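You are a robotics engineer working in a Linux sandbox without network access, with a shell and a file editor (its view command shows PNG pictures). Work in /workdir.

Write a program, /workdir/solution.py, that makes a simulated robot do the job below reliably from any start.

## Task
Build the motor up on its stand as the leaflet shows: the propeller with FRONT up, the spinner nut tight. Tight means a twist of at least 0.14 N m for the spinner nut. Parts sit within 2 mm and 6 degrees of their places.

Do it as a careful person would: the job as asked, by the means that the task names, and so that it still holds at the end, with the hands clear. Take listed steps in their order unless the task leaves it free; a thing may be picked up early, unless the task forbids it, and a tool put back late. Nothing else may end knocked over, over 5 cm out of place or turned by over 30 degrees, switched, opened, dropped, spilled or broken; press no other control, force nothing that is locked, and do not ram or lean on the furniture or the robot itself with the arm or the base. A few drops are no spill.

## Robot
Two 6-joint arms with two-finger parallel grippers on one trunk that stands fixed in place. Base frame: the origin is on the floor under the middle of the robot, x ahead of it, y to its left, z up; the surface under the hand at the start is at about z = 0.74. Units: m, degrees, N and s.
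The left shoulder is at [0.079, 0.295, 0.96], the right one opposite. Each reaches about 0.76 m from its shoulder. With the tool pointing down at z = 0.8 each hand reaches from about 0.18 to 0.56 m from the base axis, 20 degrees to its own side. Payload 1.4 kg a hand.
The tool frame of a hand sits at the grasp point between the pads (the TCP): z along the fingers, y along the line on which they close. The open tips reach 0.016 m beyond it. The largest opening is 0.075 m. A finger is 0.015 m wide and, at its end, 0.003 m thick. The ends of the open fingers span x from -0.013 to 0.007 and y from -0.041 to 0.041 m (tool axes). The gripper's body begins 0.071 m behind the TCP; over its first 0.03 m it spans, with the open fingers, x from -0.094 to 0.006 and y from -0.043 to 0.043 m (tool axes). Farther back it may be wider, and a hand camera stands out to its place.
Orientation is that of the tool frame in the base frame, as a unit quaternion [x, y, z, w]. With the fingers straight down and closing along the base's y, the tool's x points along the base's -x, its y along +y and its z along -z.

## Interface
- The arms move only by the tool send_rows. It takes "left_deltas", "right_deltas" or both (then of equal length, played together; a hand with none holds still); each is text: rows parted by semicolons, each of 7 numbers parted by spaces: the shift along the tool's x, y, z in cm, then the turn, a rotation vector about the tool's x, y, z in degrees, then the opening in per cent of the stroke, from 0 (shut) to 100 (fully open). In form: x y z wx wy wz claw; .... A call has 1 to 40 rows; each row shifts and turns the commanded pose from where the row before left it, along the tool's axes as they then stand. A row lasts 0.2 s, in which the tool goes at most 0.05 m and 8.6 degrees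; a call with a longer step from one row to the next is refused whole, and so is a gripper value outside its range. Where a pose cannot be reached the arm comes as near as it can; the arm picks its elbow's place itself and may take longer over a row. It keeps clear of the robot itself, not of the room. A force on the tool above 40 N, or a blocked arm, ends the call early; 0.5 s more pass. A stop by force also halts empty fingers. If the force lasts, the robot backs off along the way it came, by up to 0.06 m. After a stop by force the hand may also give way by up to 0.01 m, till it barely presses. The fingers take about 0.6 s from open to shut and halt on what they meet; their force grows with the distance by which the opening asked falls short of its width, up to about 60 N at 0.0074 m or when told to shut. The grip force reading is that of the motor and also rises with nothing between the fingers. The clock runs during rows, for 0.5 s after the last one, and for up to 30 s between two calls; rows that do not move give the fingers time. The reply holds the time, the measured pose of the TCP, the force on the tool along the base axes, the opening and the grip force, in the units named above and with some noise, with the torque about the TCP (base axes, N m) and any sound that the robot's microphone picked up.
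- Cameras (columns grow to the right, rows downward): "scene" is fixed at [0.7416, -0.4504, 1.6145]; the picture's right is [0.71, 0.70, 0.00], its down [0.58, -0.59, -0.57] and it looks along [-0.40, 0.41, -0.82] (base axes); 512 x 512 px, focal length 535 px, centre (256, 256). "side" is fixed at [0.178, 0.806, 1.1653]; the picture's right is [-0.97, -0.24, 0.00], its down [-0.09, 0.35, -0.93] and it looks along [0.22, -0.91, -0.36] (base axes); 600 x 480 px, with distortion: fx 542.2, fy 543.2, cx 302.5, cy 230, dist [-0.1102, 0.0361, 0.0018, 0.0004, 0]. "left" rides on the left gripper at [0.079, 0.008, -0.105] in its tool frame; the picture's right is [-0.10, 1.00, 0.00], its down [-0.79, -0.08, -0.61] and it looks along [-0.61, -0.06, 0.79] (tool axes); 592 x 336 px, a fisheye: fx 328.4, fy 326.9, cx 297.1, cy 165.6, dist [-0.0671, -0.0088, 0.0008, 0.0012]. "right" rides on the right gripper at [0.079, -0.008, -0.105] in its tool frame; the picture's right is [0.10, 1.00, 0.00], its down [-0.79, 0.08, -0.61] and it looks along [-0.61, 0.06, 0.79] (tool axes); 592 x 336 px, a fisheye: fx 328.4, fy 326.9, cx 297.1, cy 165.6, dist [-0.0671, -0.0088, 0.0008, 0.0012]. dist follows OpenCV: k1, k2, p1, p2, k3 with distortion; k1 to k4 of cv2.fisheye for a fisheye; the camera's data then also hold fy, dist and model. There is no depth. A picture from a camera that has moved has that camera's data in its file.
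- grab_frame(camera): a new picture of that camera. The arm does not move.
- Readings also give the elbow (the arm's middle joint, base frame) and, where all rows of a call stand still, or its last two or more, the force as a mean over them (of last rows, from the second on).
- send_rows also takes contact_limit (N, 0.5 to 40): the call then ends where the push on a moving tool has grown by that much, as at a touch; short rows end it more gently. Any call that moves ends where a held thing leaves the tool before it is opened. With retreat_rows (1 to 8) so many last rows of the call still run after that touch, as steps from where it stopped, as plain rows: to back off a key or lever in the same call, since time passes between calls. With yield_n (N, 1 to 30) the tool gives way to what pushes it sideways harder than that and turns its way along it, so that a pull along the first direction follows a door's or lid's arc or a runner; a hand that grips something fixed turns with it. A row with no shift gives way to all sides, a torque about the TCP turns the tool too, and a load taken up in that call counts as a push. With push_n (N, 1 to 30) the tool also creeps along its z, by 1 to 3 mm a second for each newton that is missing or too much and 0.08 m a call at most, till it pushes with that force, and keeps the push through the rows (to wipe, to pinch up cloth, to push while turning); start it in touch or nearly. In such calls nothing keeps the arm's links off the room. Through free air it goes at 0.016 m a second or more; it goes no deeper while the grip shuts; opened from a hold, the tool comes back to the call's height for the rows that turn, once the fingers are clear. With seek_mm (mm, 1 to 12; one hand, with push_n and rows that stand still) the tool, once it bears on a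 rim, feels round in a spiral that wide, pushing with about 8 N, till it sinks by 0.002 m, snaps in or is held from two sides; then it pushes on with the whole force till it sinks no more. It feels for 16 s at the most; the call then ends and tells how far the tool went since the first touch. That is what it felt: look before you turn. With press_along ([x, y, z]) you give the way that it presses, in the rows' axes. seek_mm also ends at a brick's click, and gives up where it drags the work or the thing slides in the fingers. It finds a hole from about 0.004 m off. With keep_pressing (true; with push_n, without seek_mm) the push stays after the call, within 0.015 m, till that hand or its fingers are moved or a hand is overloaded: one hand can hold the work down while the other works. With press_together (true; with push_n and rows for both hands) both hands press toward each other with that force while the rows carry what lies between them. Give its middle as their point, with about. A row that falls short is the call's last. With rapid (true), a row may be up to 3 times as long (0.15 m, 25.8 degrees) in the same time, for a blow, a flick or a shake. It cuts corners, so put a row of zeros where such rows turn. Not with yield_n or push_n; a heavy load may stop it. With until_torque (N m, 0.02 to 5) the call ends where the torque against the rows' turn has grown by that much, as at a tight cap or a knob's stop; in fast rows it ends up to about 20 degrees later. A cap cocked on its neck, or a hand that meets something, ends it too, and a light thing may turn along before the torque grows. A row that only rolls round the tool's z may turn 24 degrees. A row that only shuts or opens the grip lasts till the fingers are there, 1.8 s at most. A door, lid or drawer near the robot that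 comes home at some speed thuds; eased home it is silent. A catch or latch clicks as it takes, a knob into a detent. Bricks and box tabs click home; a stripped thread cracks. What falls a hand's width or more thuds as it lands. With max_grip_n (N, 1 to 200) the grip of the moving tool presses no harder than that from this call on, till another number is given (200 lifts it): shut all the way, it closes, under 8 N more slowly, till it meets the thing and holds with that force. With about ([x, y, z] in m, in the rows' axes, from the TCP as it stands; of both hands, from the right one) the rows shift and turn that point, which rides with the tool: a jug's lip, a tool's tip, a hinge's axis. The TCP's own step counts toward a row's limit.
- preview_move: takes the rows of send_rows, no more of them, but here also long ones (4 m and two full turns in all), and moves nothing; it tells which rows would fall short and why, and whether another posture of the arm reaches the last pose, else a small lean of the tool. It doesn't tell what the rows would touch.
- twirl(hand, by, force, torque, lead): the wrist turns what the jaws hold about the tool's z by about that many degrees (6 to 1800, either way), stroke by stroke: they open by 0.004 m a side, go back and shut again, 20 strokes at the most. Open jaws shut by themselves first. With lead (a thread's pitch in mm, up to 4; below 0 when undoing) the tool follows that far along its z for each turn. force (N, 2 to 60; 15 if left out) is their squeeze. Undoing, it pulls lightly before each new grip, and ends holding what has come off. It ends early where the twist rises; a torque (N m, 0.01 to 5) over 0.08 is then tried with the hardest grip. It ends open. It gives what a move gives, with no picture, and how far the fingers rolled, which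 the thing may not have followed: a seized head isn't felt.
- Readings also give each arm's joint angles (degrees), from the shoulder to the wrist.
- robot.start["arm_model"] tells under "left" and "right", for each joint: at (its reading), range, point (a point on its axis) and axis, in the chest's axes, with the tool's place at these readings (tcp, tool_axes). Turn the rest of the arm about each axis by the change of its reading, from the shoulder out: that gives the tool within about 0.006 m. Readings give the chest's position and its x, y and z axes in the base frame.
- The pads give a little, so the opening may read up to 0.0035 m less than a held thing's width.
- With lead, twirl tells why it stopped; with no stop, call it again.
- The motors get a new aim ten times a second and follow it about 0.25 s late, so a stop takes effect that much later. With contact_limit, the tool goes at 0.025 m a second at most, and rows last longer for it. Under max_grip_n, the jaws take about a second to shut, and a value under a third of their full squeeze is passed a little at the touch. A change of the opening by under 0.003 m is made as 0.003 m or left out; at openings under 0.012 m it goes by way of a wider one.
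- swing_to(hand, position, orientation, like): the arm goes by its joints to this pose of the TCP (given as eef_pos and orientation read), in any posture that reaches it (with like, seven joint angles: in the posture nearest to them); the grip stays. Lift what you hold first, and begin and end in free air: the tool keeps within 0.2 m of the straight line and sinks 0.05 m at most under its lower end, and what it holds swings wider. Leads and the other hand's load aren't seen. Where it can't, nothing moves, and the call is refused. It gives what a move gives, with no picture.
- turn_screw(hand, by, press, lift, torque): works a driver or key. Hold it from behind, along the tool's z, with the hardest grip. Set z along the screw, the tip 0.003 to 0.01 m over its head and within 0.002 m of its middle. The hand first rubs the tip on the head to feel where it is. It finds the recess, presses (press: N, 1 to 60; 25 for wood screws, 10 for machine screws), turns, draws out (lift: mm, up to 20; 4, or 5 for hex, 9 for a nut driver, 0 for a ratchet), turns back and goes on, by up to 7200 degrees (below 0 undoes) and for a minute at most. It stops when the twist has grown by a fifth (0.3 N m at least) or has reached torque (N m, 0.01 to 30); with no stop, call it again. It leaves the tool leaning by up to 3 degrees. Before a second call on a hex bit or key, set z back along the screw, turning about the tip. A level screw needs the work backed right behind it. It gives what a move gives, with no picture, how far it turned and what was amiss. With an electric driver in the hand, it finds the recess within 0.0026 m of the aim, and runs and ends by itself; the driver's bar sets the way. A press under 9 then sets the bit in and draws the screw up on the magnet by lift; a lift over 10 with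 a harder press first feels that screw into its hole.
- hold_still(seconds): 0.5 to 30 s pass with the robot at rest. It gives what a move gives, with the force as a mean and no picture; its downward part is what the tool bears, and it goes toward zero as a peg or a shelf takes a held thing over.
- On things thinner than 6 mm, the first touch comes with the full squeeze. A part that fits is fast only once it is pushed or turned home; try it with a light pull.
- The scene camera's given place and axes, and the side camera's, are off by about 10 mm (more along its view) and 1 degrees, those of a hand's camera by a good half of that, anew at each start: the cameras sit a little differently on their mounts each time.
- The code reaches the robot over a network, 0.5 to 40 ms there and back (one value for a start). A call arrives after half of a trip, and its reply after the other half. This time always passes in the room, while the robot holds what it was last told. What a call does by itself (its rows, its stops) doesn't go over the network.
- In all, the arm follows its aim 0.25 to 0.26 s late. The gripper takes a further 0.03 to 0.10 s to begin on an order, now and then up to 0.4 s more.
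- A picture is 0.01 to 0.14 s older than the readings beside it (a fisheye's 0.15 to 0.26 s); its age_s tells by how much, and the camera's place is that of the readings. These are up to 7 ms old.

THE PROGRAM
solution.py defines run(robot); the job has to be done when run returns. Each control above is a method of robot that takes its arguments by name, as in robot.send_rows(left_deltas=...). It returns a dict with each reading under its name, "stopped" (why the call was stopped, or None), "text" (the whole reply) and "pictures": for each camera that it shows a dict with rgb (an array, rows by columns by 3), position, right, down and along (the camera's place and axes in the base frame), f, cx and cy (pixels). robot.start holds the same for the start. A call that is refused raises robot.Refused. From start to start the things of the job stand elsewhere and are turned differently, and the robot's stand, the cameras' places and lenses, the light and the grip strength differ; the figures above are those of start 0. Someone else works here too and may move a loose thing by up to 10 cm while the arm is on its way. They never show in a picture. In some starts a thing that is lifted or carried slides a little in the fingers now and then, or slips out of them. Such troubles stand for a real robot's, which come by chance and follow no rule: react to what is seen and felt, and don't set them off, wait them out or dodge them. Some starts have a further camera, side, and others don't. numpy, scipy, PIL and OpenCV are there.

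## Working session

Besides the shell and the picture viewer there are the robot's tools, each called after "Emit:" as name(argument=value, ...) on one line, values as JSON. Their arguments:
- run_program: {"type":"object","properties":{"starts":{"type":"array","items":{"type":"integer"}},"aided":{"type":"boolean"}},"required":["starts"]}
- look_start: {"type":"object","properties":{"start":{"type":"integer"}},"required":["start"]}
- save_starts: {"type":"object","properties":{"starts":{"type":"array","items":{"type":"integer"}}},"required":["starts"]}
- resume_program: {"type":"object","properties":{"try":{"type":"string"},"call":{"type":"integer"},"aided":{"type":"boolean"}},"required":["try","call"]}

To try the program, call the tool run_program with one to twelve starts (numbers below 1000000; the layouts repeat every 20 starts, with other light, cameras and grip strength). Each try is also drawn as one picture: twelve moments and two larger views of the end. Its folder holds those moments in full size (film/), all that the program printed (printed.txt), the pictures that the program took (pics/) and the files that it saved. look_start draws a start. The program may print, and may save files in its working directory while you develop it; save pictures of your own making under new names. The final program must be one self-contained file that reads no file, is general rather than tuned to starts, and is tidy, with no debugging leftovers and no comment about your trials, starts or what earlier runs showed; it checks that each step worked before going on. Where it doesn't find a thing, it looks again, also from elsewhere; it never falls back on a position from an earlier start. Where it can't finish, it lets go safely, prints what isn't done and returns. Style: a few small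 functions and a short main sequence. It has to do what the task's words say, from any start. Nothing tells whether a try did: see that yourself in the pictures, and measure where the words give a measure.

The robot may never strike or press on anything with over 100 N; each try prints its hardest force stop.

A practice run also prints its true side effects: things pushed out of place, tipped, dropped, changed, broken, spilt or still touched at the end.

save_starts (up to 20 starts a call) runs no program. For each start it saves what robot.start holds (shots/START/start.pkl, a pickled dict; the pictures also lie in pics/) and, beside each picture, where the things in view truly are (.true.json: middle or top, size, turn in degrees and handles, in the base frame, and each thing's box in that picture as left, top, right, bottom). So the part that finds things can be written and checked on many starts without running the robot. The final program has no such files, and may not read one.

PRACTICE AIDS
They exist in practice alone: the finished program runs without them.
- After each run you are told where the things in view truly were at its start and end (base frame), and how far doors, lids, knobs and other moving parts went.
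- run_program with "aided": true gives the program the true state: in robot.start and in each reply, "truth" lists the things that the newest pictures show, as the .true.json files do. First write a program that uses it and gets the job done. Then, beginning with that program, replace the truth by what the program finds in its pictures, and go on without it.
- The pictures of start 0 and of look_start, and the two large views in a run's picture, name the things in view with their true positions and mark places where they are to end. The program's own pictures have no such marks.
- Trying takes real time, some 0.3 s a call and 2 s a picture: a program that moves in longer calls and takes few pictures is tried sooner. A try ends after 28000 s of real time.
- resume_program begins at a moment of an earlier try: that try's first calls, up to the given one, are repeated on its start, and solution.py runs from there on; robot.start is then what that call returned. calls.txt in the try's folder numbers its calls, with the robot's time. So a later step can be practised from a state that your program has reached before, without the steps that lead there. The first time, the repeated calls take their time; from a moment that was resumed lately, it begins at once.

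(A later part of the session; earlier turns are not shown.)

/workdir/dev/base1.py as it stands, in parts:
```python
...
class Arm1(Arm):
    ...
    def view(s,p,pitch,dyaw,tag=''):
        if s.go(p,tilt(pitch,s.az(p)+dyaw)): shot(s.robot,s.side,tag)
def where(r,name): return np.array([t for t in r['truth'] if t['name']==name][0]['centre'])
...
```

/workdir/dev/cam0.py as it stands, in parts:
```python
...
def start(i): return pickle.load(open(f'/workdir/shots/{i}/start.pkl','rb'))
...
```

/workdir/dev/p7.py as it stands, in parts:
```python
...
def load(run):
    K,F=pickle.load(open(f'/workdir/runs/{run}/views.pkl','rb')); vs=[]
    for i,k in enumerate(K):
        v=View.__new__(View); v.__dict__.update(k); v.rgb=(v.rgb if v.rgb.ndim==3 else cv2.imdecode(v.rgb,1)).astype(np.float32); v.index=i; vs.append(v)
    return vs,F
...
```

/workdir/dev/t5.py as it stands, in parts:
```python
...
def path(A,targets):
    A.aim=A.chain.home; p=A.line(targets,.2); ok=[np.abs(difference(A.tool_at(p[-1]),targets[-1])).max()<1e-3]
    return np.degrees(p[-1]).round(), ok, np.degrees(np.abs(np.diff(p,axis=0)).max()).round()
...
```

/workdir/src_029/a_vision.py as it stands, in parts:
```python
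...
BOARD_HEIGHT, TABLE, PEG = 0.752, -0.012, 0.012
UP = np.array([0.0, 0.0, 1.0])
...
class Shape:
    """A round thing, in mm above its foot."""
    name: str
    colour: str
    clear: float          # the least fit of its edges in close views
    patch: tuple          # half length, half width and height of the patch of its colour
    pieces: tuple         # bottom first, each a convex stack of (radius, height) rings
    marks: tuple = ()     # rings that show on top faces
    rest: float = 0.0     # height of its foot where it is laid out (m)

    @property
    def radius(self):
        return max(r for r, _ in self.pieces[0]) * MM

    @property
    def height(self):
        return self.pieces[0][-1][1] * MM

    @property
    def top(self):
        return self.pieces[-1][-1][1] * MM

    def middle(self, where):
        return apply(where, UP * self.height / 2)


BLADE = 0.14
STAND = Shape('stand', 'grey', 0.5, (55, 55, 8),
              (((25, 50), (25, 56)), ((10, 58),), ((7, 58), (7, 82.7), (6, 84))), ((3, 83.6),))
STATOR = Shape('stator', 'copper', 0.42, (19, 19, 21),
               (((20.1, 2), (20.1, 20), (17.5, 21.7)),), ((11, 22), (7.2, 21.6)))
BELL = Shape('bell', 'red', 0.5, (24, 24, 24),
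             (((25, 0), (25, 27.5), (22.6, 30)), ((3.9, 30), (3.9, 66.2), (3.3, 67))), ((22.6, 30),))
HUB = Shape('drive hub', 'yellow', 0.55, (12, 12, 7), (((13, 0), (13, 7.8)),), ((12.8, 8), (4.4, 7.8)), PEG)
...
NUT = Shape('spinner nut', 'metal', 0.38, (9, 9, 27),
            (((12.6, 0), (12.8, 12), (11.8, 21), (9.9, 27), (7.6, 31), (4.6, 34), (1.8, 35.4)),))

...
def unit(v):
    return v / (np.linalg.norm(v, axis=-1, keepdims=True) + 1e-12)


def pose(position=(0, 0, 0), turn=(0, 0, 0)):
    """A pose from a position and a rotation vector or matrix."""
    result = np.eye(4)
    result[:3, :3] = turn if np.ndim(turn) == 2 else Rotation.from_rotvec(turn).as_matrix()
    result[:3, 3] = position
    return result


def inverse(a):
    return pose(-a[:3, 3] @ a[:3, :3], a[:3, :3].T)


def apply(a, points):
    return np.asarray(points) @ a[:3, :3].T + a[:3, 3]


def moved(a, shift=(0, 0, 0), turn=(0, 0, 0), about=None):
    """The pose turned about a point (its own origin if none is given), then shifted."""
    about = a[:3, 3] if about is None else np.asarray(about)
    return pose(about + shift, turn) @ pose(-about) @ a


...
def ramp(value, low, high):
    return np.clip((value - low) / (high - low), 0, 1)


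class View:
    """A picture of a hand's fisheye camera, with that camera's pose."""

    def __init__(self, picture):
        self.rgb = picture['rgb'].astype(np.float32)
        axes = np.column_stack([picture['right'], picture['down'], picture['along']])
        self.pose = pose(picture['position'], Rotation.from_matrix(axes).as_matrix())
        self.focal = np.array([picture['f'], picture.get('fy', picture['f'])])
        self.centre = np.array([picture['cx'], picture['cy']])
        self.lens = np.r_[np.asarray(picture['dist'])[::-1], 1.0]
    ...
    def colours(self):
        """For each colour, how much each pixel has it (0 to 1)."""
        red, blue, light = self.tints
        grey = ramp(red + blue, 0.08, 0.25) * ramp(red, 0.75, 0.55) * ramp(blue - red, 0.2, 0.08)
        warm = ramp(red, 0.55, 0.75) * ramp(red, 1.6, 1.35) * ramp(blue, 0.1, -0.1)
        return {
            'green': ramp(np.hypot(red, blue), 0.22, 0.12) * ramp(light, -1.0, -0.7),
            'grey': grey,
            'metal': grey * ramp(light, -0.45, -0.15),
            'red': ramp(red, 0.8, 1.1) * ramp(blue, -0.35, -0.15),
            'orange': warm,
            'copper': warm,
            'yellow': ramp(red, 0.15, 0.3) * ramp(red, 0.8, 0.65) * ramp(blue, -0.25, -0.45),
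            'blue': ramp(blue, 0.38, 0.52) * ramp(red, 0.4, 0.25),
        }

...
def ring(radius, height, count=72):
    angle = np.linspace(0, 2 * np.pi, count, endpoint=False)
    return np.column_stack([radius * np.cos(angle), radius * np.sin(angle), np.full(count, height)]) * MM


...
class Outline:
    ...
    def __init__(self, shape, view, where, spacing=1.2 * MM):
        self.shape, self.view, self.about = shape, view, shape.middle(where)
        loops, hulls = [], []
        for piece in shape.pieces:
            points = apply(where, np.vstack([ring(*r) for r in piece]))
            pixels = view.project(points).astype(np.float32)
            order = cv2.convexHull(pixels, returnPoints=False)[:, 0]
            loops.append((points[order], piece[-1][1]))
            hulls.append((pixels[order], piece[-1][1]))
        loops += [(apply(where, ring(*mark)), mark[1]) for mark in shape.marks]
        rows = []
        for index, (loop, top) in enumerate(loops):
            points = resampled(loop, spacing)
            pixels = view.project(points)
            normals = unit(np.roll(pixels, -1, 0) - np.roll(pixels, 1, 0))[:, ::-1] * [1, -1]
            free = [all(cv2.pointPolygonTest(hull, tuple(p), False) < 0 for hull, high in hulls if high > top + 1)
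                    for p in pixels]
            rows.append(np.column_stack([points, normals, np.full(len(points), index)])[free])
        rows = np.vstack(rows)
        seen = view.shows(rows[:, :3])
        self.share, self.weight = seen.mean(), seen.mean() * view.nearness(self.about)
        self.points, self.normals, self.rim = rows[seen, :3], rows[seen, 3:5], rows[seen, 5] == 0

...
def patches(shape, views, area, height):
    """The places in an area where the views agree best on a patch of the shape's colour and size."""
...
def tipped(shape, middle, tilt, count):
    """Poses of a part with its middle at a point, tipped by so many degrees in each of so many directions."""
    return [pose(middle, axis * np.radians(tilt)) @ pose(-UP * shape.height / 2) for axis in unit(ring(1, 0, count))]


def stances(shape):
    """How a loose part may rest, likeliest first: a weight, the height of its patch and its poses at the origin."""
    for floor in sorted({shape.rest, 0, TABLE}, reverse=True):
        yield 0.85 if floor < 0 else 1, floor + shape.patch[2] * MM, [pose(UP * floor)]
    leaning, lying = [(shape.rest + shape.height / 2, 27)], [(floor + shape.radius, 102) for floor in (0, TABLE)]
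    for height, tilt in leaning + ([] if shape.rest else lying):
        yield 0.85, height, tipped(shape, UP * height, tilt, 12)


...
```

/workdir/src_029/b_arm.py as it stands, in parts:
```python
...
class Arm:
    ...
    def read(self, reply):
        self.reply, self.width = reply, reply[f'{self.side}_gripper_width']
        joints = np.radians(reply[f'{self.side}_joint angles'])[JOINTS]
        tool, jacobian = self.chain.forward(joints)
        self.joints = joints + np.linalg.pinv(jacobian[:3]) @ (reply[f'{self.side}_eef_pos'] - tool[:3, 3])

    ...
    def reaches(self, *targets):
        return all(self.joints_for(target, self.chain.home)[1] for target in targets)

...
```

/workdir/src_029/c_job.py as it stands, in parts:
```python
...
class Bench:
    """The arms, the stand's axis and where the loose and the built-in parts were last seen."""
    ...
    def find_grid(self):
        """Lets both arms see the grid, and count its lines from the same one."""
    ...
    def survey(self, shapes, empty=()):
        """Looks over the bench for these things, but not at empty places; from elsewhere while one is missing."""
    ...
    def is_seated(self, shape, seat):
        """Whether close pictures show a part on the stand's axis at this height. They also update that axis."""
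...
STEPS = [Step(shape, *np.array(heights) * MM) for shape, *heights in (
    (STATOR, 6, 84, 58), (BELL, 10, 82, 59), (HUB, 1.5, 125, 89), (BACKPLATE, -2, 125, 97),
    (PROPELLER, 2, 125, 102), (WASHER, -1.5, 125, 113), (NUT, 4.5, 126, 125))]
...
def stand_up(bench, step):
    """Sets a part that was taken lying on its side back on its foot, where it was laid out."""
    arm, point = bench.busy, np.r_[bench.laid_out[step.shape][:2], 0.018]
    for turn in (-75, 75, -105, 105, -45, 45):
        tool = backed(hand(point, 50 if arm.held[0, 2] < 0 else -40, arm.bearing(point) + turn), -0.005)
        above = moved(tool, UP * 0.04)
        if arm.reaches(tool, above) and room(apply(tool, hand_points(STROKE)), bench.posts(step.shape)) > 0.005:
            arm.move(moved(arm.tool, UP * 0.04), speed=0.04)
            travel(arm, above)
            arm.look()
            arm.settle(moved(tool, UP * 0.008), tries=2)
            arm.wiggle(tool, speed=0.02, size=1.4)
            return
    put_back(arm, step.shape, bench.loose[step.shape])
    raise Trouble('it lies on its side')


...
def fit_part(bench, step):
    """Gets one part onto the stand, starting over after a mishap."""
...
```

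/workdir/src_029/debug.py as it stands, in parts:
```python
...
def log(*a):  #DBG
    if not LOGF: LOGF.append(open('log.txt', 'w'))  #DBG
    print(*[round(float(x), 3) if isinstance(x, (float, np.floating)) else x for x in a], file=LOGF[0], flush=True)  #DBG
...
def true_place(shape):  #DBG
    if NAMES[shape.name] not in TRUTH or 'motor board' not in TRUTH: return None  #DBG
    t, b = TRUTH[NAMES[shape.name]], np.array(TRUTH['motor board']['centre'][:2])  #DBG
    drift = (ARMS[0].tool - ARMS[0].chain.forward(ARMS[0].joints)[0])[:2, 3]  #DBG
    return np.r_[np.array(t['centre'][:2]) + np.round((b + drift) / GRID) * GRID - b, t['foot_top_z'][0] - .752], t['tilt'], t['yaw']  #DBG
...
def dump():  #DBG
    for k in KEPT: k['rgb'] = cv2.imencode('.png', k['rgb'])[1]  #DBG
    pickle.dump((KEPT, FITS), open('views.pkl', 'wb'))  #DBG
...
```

View /workdir/view/b116.png

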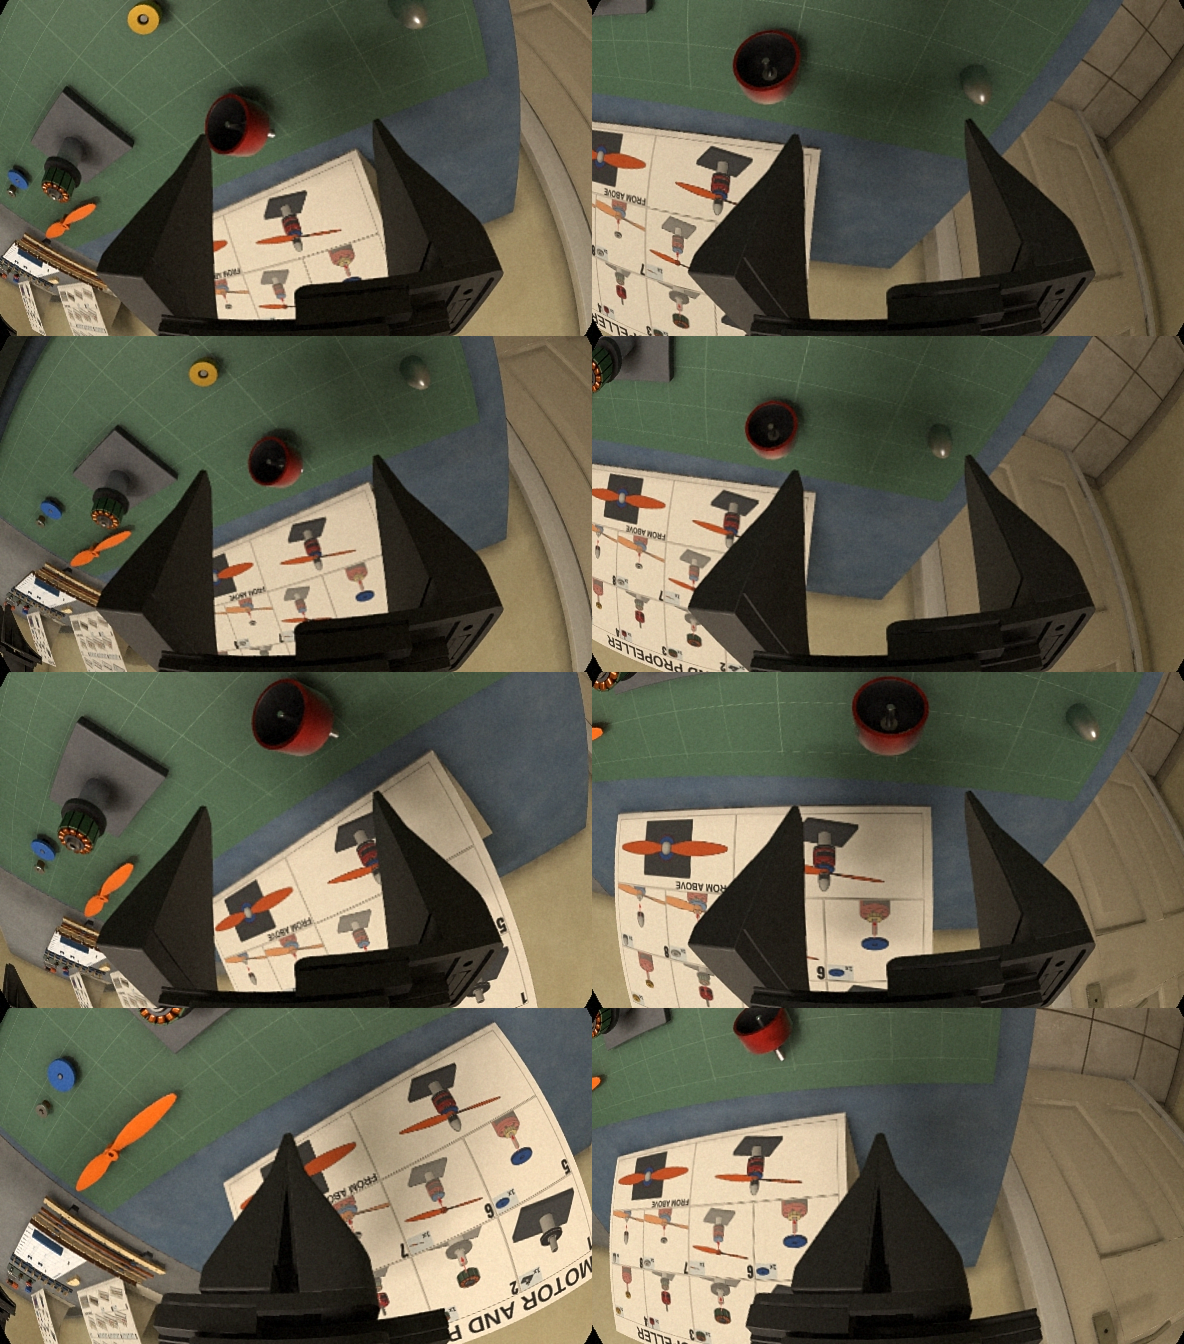

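```bash
cd /workdir && grep -l "arm_model" src/*.py; ls runs | tr '\n' ' ' | cut -c1-900; echo; grep -n "DBG" src/a_vision.py src/b_arm.py src/c_job.py | cut -c1-200; tail -c 900 src/z_edge.py; cat dev/sum.sh dev/seg.sh dev/fits.py; head -c 1500 src/y1.py
```

```text
src/b_arm.py
src/x4.py
src/x5.py
src/x6.py
src/x7.py
src/x8.py
002_start12 003_start0 004_start4 005_start4 005_start5 006_start4 007_start4 007_start5 008_start4 008_start5 009_start4 009_start5 010_start0 010_start4 011_start4 012_start4 013_start4 014_start4 015_start4 016_start4 017_start4 018_start0 018_start1 018_start10 018_start11 018_start2 018_start3 018_start4 018_start5 018_start6 018_start7 018_start8 018_start9 019_start0 019_start1 019_start11 020_start1 021_start1 022_start0 022_start1 022_start10 022_start11 022_start12 022_start14 022_start16 022_start19 022_start2 022_start3 022_start5 022_start7 023_start20 023_start24 023_start28 023_start31 023_start36 023_start39 024_start43 024_start50 024_start56 025_start13 025_start15 025_start17 025_start18 025_start41 025_start44 025_start46 025_start47 025_start48 025_start49 025_start51 025_start52 026_start60 026_start61 026_start62 026_start63 026_start65 026_start70 026_start72 026_

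src/a_vision.py:18:log_fit = lambda *a: None  #DBG
src/a_vision.py:330:    view.stats = (len(hits), round(hits.mean(), 2), np.bincount(across[hits], minlength=2))  #DBG
src/a_vision.py:479:        if merit(fit, count) > 0.3: log_fit('find', shape, [o.view for o in outlines(shape, views, where)], where, fit)  #DBG
src/a_vision.py:509:    log_fit('locate', shape, views, where, fit)  #DBG
src/a_vision.py:511:    log_fit('leaning', shape, views, free, better)  #DBG
src/b_arm.py:57:        ARMS.append(self)  #DBG
src/b_arm.py:138:            log('  grid', self.side, view.stats[:2], 'miss', mmdeg(miss), 'sd', np.sqrt(np.diag(noise))[:3] * 1e3)  #DBG
src/b_arm.py:139:        else:  #DBG
src/b_arm.py:140:            log('  NO GRID', self.side, getattr(view, 'stats', None))  #DBG
src/b_arm.py:143:        keep(view, self)  #DBG
src/b_arm.py:148:        note_truth(reply)  #DBG
src/b_arm.py:158:        log('PREVIEW', self.robot.preview_move(**{f'{self.side}_deltas': '; '.join(rows)})['text'])  #DBG
src/b_arm.py:176:            log_move(self, len(commands), options)  #DBG
src/b_arm.py:180:                log('STOPPED', short, self.reply['stopped'])  #DBG
src/c_job.py:138:                    log_fit('survey', shape, views, where, np.zeros(2))  #DBG
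src/c_job.py:174:        log('AROUND', shape.name, None if where is None else where[:3, 3] * 1e3, true_place(shape))  #DBG
src/c_job.py:198:        log_fit('seated', shape, views, where, fit)  #DBG
src/c_job.py:199:        log('SEAT', shape.name, (where[:3, 3] - self.axis - UP * seat) * 1e3)  #DBG
src/c_job.py:234:        log('TROUBLE', trouble, true_place(shape))  #DBG
src/c_job.py:277:            log('GRIP', step.shape.name, arm.side, np.degrees(np.arccos(-tool[2, 2])), yaw_of(-tool[:3, 0]), arm.bearing(where[:3, 3]), 'room', room(apply(tool, points), posts), clear
src/c_job.py:313:    log_fit('ready', shape, [view], where, fit)  #DBG
src/c_job.py:326:    log('held', arm.held[:3, 3] * 1e3, arm.width * 1e3)  #DBG
src/c_job.py:356:    log_fit('assumed', shape, [view], *refine(shape, [view], arm.part, (0, 0, 0)))  #DBG
src/c_job.py:358:    log_fit('carried', shape, [view], where, fit)  #DBG
src/c_job.py:359:    log('SLID', shape.name, (where - arm.part)[2, 3] * 1e3, arm.width * 1e3)  #DBG
src/c_job.py:377:    log('land', allowed * 1e3, miss() * 1e3, (inverse(goal) @ arm.part)[:3, 3] * 1e3)  #DBG
src/c_job.py:389:        log('ENTER', step.shape.name, (inverse(goal) @ arm.part)[:3, 3] * 1e3)  #DBG
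src/c_job.py:431:    test_drop(bench, step)  #DBG
src/c_job.py:440:        log('DOWN', (inverse(seat) @ arm.part)[:3, 3] * 1e3)  #DBG
src/c_job.py:482:    log_fit('hold', BELL, [view], where, fit)  #DBG
src/c_job.py:515:    log('TWIST', turner.twist, holder.twist, holder.width * 1e3, turner.width * 1e3, turner.reply['stopped'], squeeze)  #DBG
src/c_job.py:521:    if twist >= SNUG and TRUTH: turner.look(); log('NUTYAW', (TRUTH['spinner nut']['yaw'] - TRUTH['motor bell']['yaw']) % 360, TRUTH['motor bell']['yaw'])  #DBG
src/c_job.py:529:    log('YAWS', np.array(yaws))  #DBG
src/c_job.py:578:    note_truth(robot.start)  #DBG
src/c_job.py:590:        log('TROUBLE', trouble)  #DBG
src/c_job.py:594:    dump()  #DBG
oal = moved(arm.part, [0.02, -0.03, 0.010], UP * np.radians(rng.uniform(-100, 100)))
        goal = moved(goal, turn=goal[:3, 1] * np.radians(-50))
        if not arm.reaches(arm.holding(goal)):
            goal = moved(arm.part, [0.02, -0.03, 0.010], UP * np.radians(rng.choice([-100, 100])))
            goal = moved(goal, turn=goal[:3, 1] * np.radians(-50))
    else:
        goal = moved(arm.part, np.r_[q - p, -0.008 if mode == 'table' else 0.003])
    log('TEST', shape.name, mode, p * 1e3, goal[:3, 3] * 1e3)
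    arm.move(moved(arm.tool, UP * 0.09), speed=0.06)
    arm.move(arm.holding(moved(goal, UP * 0.09)), arm.holding(moved(goal, UP * 0.03)))
    arm.settle(arm.holding(moved(goal, UP * 0.015)), tries=2)
    arm.wiggle(arm.holding(goal), speed=0.02, size=1.5)
    raise Trouble('test ' + mode)
_run = run
def run(robot):
    try: _run(robot)
    except Exception:
        dump(); raise
#!/bin/sh
# sum.sh RUNPREFIX PATTERN
for r in $(ls -dv /workdir/runs/$1*); do echo "== $(basename $r)"; grep -E "$2" $r/log.txt | sed 's/  */ /g; s/np.float64//g; s/true tilt/tt/; s/ tilt \[0. 0.\]//' | cut -c1-${3:-170}; done
#!/bin/sh
# seg.sh RUN FROM TO PATTERN [width]
awk "/$2/{p=1} p{print NR, \$0} /$3/{if(p)exit}" /workdir/runs/$1/log.txt | grep -E "$4" | sed 's/  */ /g; s/np.float64//g; s/true tilt/tt/; s/ tilt \[ *-*0. -*0.\]//; s/spinner nut/nut/; s/ M \[[^]]*\]//; s/\[ /[/g' | cut -c1-${5:-150}
"""python3 dev/fits.py RUN [all|fits|i,j,k] : draw fits or whole views"""
import sys,pickle,glob; sys.path.insert(0,'/workdir/dev')
from dbg import *
from a_vision import *
SH={s.name:s for s in (STAND,STATOR,BELL,HUB,BACKPLATE,PROPELLER,WASHER,NUT)}
def load(run):
    K,F=pickle.load(open(glob.glob(f'/workdir/runs/{run}*/views.pkl' if '_' not in run else f'/workdir/runs/{run}/views.pkl')[0],'rb')); vs=[]
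    for i,k in enumerate(K):
        v=View.__new__(View); v.__dict__.update(k); v.rgb=(v.rgb if v.rgb.ndim==3 else cv2.imdecode(v.rgb,1)).astype(np.float32); v.index=i; vs.append(v)
    return vs,F
if __name__=='__main__':
    vs,F=load(sys.argv[1]); what=sys.argv[2] if len(sys.argv)>2 else 'fits'
    if what[0].isdigit() or what=='all':
        idx=range(len(vs)) if what=='all' else [j for p in what.split(',') for j in (range(int(p.split('-')[0]),min(len(vs),int(p.split('-')[-1])+1)))]
        cols=2 if len(idx)<5 else 3 if len(idx)<13 else 4 if len(idx)<25 else 6
        montage([(255*(vs[i].rgb[::-1,::-1,::-1]/255)**.75).astype(np.uint8) for i in idx],'/workdir/view/a.png',cols,1500/cols/592,[f'{i}{vs[i].side[0]}' for i in idx])
    else:
        ims=[];lab=[]
        for tag,name,idx,w,f in F:
            if what=='fits' or what in tag+' '+name:
                for i in idx[-2:]: ims.append(draw(vs[i],[(SH[name],w)])); lab.append(f'{i} {tag} {f[0]:.2f} {f[1]:.2f}')
        cols=8 if len(ims)>15 else 5
        montage(ims,'/workdir/view/a.png',cols,5/cols,lab)


def stir(arm, target, radius, press, size, turns=4, per=8):
    joints = arm.joints_for(target, arm.aim)[0]
    tool, jacobian = arm.chain.forward(joints)
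    give = np.r_[-UP, np.cross(tool[:3, :3] @ TIP, -UP)] @ jacobian / STIFFNESS
    radii = np.r_[np.linspace(0.25, 1, turns * per), np.linspace(1, 0, 6)] * radius
    n = np.arange(len(radii)); a = n * 2 * np.pi / per
    path = np.column_stack([radii * np.cos(a), radii * np.sin(a)]) @ np.linalg.inv(jacobian)[:, :2].T
    lead = np.clip(6 * np.gradient(path, axis=0) / FRICTION, -1, 1) * FRICTION if size == 0 else np.outer(size * (-1) ** n, FRICTION * [1, -1, 1, -1, 1, 1])
    lead[-1] = 0
    arm.aim, arm.heading = joints, np.zeros(6)
    arm.send(joints + path + lead + np.outer(ramp(n, -1, 3), press * give))

def run(robot):
    try:
        bench, held = revive(robot, *(('019_start1', 16) if robot.start['t'] < 120 else ('019_start11', 26)))
        arm, step = bench.left, STEPS[0]
        at = lambda h: facing(pose(bench.axis + UP * h), arm.bearing(bench.axis))
        rel = lambda: (inverse(at(step.entry)) @ arm.tool @ held)[:3, 3] * 1e3
        first = True
        for cfg in ((.006, 3, 0), (.007, 2.5, 2), (.011, 2.5, 2)):
          print(cfg)
          for off in [(-1, 0), (2, 0), (-4, 0), (-1, 3), (-1, -3), (4, 0), (-6, 0), (-1, 5)]:
            goal = at(step.entry) @ pose(np.r_[off, 0] * MM)
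            arm.move(at(step.entry + .02) @ inverse(held), speed=.06)
            arm.settle(moved(goal, UP * .012) @ inver
```

```bash
cd /workdir && grep -n "arm_model" src/x8.py src/x7.py | head -3; grep -n -A14 "def revive" src/y0.py src/y1.py | cut -c1-220 | head -20; cat > dev/r1.py <<'E'
import sys,json; sys.path.insert(0,'/workdir/src')
from a_vision import *
from PIL import Image
fs=['112_left','115_left','119_left','121_left','125_left','127_left','134_left','136_left','138_left','130_left']
T=[]
for f in fs:
    v=View.__new__(View); v.rgb=np.array(Image.open(f'/workdir/runs/029_start116/pics/{f}.png').convert('RGB')).astype(np.float32)
    p=v.colours['red']; red,blue,light=v.tints
    filled=np.maximum(p,ndimage.binary_fill_holes(ndimage.binary_closing(p>0.1,iterations=4))*ramp(light,-0.5,-0.8))
    closed=np.maximum(p,ndimage.grey_closing(p,61)*ramp(light,-0.5,-0.8))
    T.append(np.hstack([v.rgb]+[np.dstack([m*255]*3) for m in (p,filled,closed)]))
im=np.vstack(T).astype(np.uint8)
Image.fromarray(cv2.resize(im,None,fx=.45,fy=.45,interpolation=cv2.INTER_AREA)).save('/workdir/view/a.png')
E
python3 dev/r1.py
```

```text
src/x8.py:65:    print('arm_model' in robot.start, list(robot.start['pictures']))
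src/x8.py:68:    if 'arm_model' not in robot.start: robot.start['arm_model']=pickle.load(open('/workdir/shots/4/start.pkl','rb'))['arm_model']
src/x7.py:65:    print('arm_model' in robot.start, list(robot.start['pictures']))
src/y0.py:3:def revive(robot, run, index):
src/y0.py-4-    """Rebuilds a bench from an earlier run's views."""
src/y0.py-5-    K, F = pickle.load(open(f'/workdir/runs/{run}/views.pkl', 'rb'))
src/y0.py-6-    for h in ('left', 'right'):
src/y0.py-7-        if h not in robot.start['pictures']: robot.start['pictures'][h] = robot.grab_frame(camera=h)['pictures'][h]
src/y0.py-8-    global find_mount
src/y0.py-9-    last = {k['side']: k for k in K[:index + 1]}
src/y0.py-10-    mounts = [last['left']['mount'], last['right']['mount']]
src/y0.py-11-    find_mount = lambda *a: mounts.pop(0)
src/y0.py-12-    bench = Bench(robot)
src/y0.py-13-    TRUTH.update(K[index]['truth'])
src/y0.py-14-    for arm in bench.arms:
src/y0.py-15-        k = last[arm.side]
src/y0.py-16-        e = (k['pose'] - arm.tool_at(k['motors']) @ arm.mount)[:2, 3]
src/y0.py-17-        arm.base[:2, 3] += np.round(e / GRID) * GRID
```

View /workdir/view/a.png

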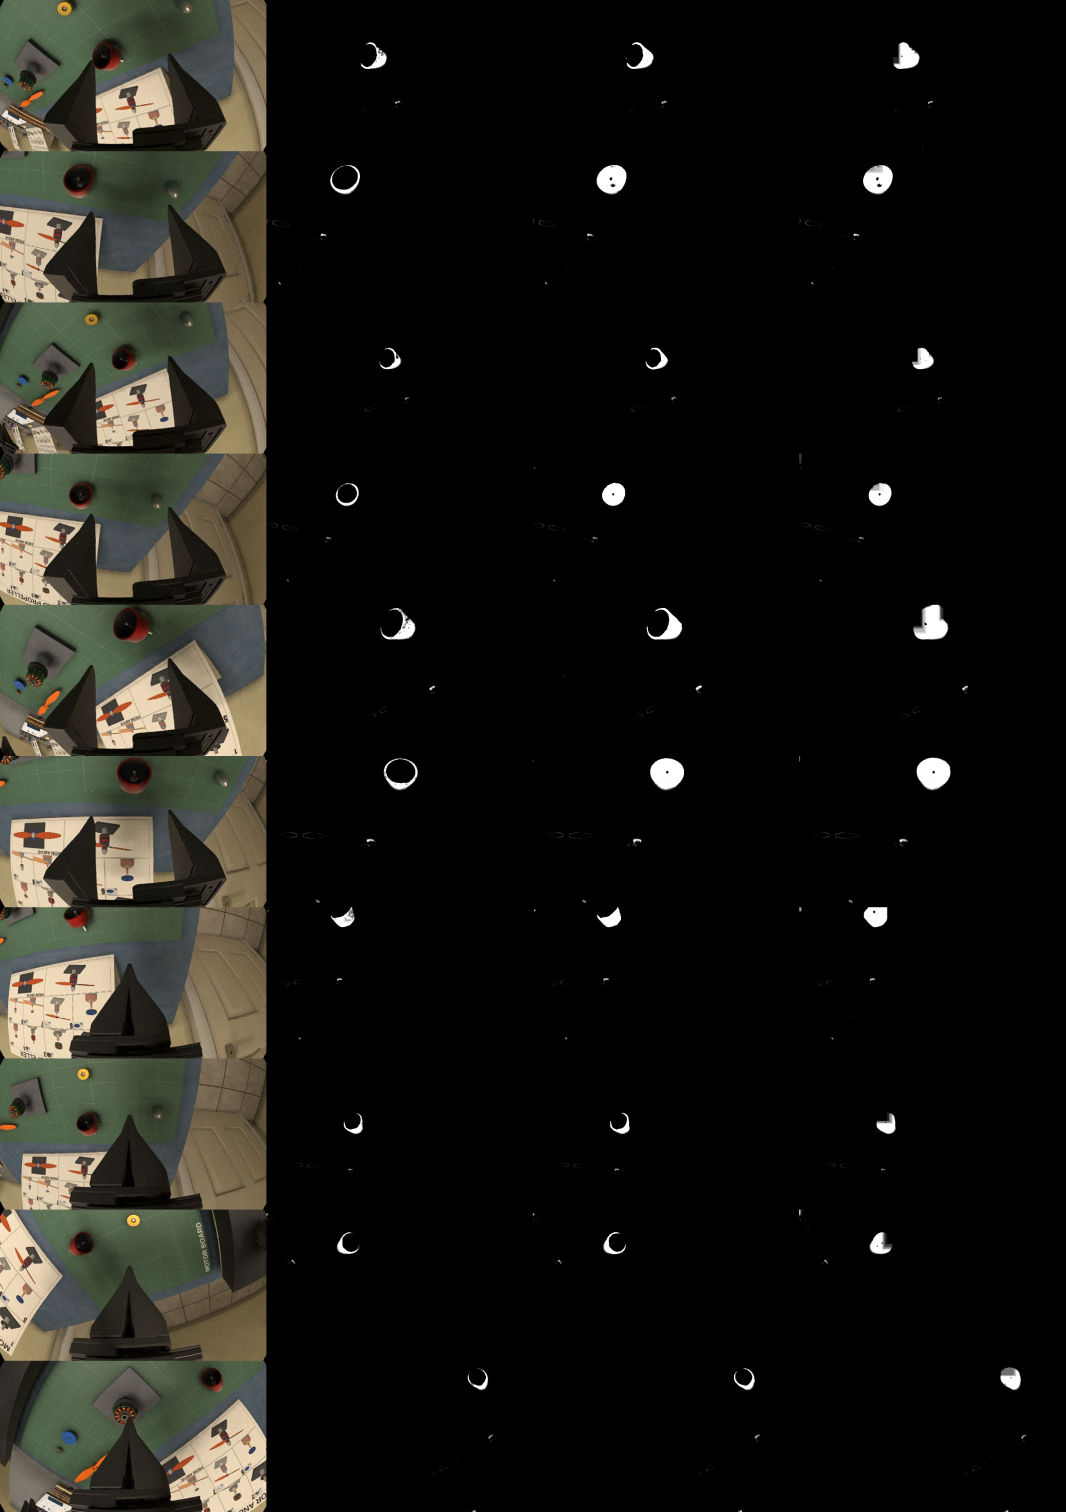

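```bash
cd /workdir && python3 - <<'E'
def sub(p,old,new):
    s=open(p).read(); assert s.count(old)==1,(old,s.count(old)); open(p,'w').write(s.replace(old,new))
v='src/a_vision.py'; j='src/c_job.py'
sub(v,"""    rest: float = 0.0     # height of its foot where it is laid out (m)
""","""    rest: float = 0.0     # height of its foot where it is laid out (m)
    fallen: tuple = ()    # the tilts at which it comes to rest if it falls over (degrees)
""")
sub(v,"""        return apply(where, UP * self.height / 2)

""","""        return apply(where, UP * self.height / 2)

    def lowest(self, where):
        return min(apply(where, ring(*r))[:, 2].min() for r in self.pieces[0])

""")
sub(v,"((11, 22), (7.2, 21.6)))","((11, 22), (7.2, 21.6)), fallen=(90,))")
sub(v,"(3.3, 67))), ((22.6, 30),))","(3.3, 67))), ((22.6, 30),), fallen=(90, 120))")
sub(v,"(1.8, 35.4)),))","(1.8, 35.4)),), fallen=(102,))")
sub(v,"""class View:
""",'''def filled(colour):
    """The convex hulls of a colour's patches."""
    contours = cv2.findContours(np.uint8(colour > 0.5), cv2.RETR_EXTERNAL, cv2.CHAIN_APPROX_SIMPLE)[0]
    return cv2.fillPoly(np.zeros(colour.shape, np.float32), [cv2.convexHull(contour) for contour in contours], 1)


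class View:
''')
sub(v,"""        return {
            'green'""","""        paint = ramp(red, 0.8, 1.1) * ramp(blue, -0.35, -0.15)
        return {
            'green'""")
sub(v,"""'red': ramp(red, 0.8, 1.1) * ramp(blue, -0.35, -0.15),""","""'red': np.maximum(paint, filled(paint) * ramp(light, -0.5, -0.8)),    # with the bell's dark inside""")
sub(v,"""        loops += [(apply(where, ring(*mark)), mark[1]) for mark in shape.marks]
""","""        loops += [(apply(where, ring(*mark)), mark[1]) for mark in shape.marks]
        if unit(apply(inverse(where), view.pose[:3, 3]))[2] < -0.3:    # seen from its underside
            loops, hulls = [loops[0], (apply(where, ring(*shape.pieces[0][0])), 0)], []
""")
sub(v,"""    leaning, lying = [(shape.rest + shape.height / 2, 27)], [(floor + shape.radius, 102) for floor in (0, TABLE)]
    for height, tilt in leaning + ([] if shape.rest else lying):
""","""    lying = [(floor - shape.lowest(*tipped(shape, 0, tilt, 1)), tilt) for floor in (0, TABLE) for tilt in shape.fallen]
    for height, tilt in [(shape.rest + shape.height / 2, 27)] + lying:
""")
sub(j,"""        above = moved(tool, UP * 0.04)
        if arm.reaches(tool, above)""","""        tool = moved(tool, UP * max(0, -step.shape.lowest(tool @ arm.held)))
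        above = moved(tool, UP * 0.04)
        if arm.reaches(tool, above)""")
E
cat > src/z_resume.py <<'E'


def run(robot):
    try:
        if 'arm_model' not in robot.start: robot.start['arm_model'] = pickle.load(open('/workdir/shots/4/start.pkl', 'rb'))['arm_model']
        rows = '; '.join(['0 0 0 0 0 0 100'] * 5)
        model = robot.start['arm_model']
        robot.start.update(robot.send_rows(left_deltas=rows, right_deltas=rows)); robot.start['arm_model'] = model
        robot.start['pictures'] = {h: robot.grab_frame(camera=h)['pictures'][h] for h in ('left', 'right')}
        bench = Bench(robot)
        bench.find_grid()
        bench.survey([s.shape for s in STEPS[1:]])
        t = true_place(STAND)[0]
        bench.built[STAND] = pose(np.r_[t[:2], 0]); bench.axis = np.r_[t[:2], 0]
        bench.laid_out = {shape: where[:3, 3] for shape, where in bench.loose.items()}
        bench.laid_out[BELL] = bench.axis + [0.047, 0.261, 0]
        bench.loose[BELL] = pose(bench.laid_out[BELL])
        log('STATOR SEATED', bench.is_seated(STATOR, STEPS[0].seat), 'BELL SEATED', bench.is_seated(BELL, STEPS[1].seat))
        fit_part(bench, STEPS[1])
        print('bell fitted')
    finally:
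        dump()
E
dev/build.sh c_job.py z_resume.py && awk 'length>120 && !/DBG/' src/a_vision.py src/c_job.py; python3 -c "
import sys; sys.path.insert(0,'src')
from a_vision import *
for s in (STATOR,BELL,NUT): print([(w,round(h*1e3,1)) for w,h,p in stances(s)])
print(filled(np.zeros((5,5),np.float32)).shape)"
```

```text
[(1, 21.0), (0.85, 9.0), (0.85, 10.8), (0.85, np.float64(20.1)), (0.85, np.float64(8.1))]
[(1, 24.0), (0.85, 12.0), (0.85, 15.0), (0.85, np.float64(25.0)), (0.85, np.float64(27.9)), (0.85, np.float64(13.0)), (0.85, np.float64(15.9))]
[(1, 27.0), (0.85, 15.0), (0.85, 17.7), (0.85, np.float64(12.2)), (0.85, np.float64(0.2))]
(5, 5)
```

Emit:
resume_program(try="029_start116", call=82, aided=true)

```text
start 116: the program ran to its end; ended at 657 s after 153 calls; force stops 0; side effects: none; picture: runs/030_start116/film.png
truly, at the start (base frame, m): wound stator middle [0.268, 0.342, 0.763], turned 119.0 degrees; motor bell middle [0.415, 0.296, 0.785], turned 50.0 degrees; drive hub middle [0.328, 0.225, 0.768], turned -90.0 degrees; spinner backplate middle [0.328, -0.155, 0.766], turned -90.0 degrees; large propeller middle [0.453, -0.2, 0.769], turned -90.0 degrees; propeller washer middle [0.328, -0.235, 0.766], turned -90.0 degrees; spinner nut middle [0.429, 0.386, 0.77], turned 47.0 degrees; trailing edge strip middle [0.58, -0.478, 0.755], turned 6.0 degrees; top spar middle [0.583, -0.53, 0.756], turned 0.0 degrees; leading edge dowel middle [0.583, -0.564, 0.756], turned 0.0 degrees; rear spar middle [0.581, -0.596, 0.757], turned 0.0 degrees; main spar middle [0.581, -0.628, 0.759], turned 0.0 degrees
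truly, at the end (base frame, m): wound stator middle [0.368, 0.035, 0.821], turned -10.0 degrees; motor bell middle [0.368, 0.035, 0.844], turned -67.0 degrees; drive hub middle [0.328, 0.225, 0.768], turned -90.0 degrees; spinner backplate middle [0.328, -0.155, 0.766], turned -90.0 degrees; large propeller middle [0.453, -0.2, 0.769], turned -90.0 degrees; propeller washer middle [0.328, -0.235, 0.766], turned -90.0 degrees; spinner nut middle [0.429, 0.386, 0.77], turned 47.0 degrees; motor stand middle [0.368, 0.035, 0.794], turned -90.0 degrees; motor board middle [0.358, 0.035, 0.755], turned -90.0 degrees; motor leaflet middle [0.688, 0.079, 0.873], turned -85.0 degrees; trailing edge strip middle [0.58, -0.478, 0.755], turned 6.0 degrees; top spar middle [0.583, -0.53, 0.756], turned 0.0 degrees; leading edge dowel middle [0.583, -0.564, 0.756], turned 0.0 degrees; rear spar middle [0.581, -0.596, 0.757], turned 0.0 degrees; main spar middle [0.581, -0.628, 0.759], turned 0.0 degrees
bell fitted
```

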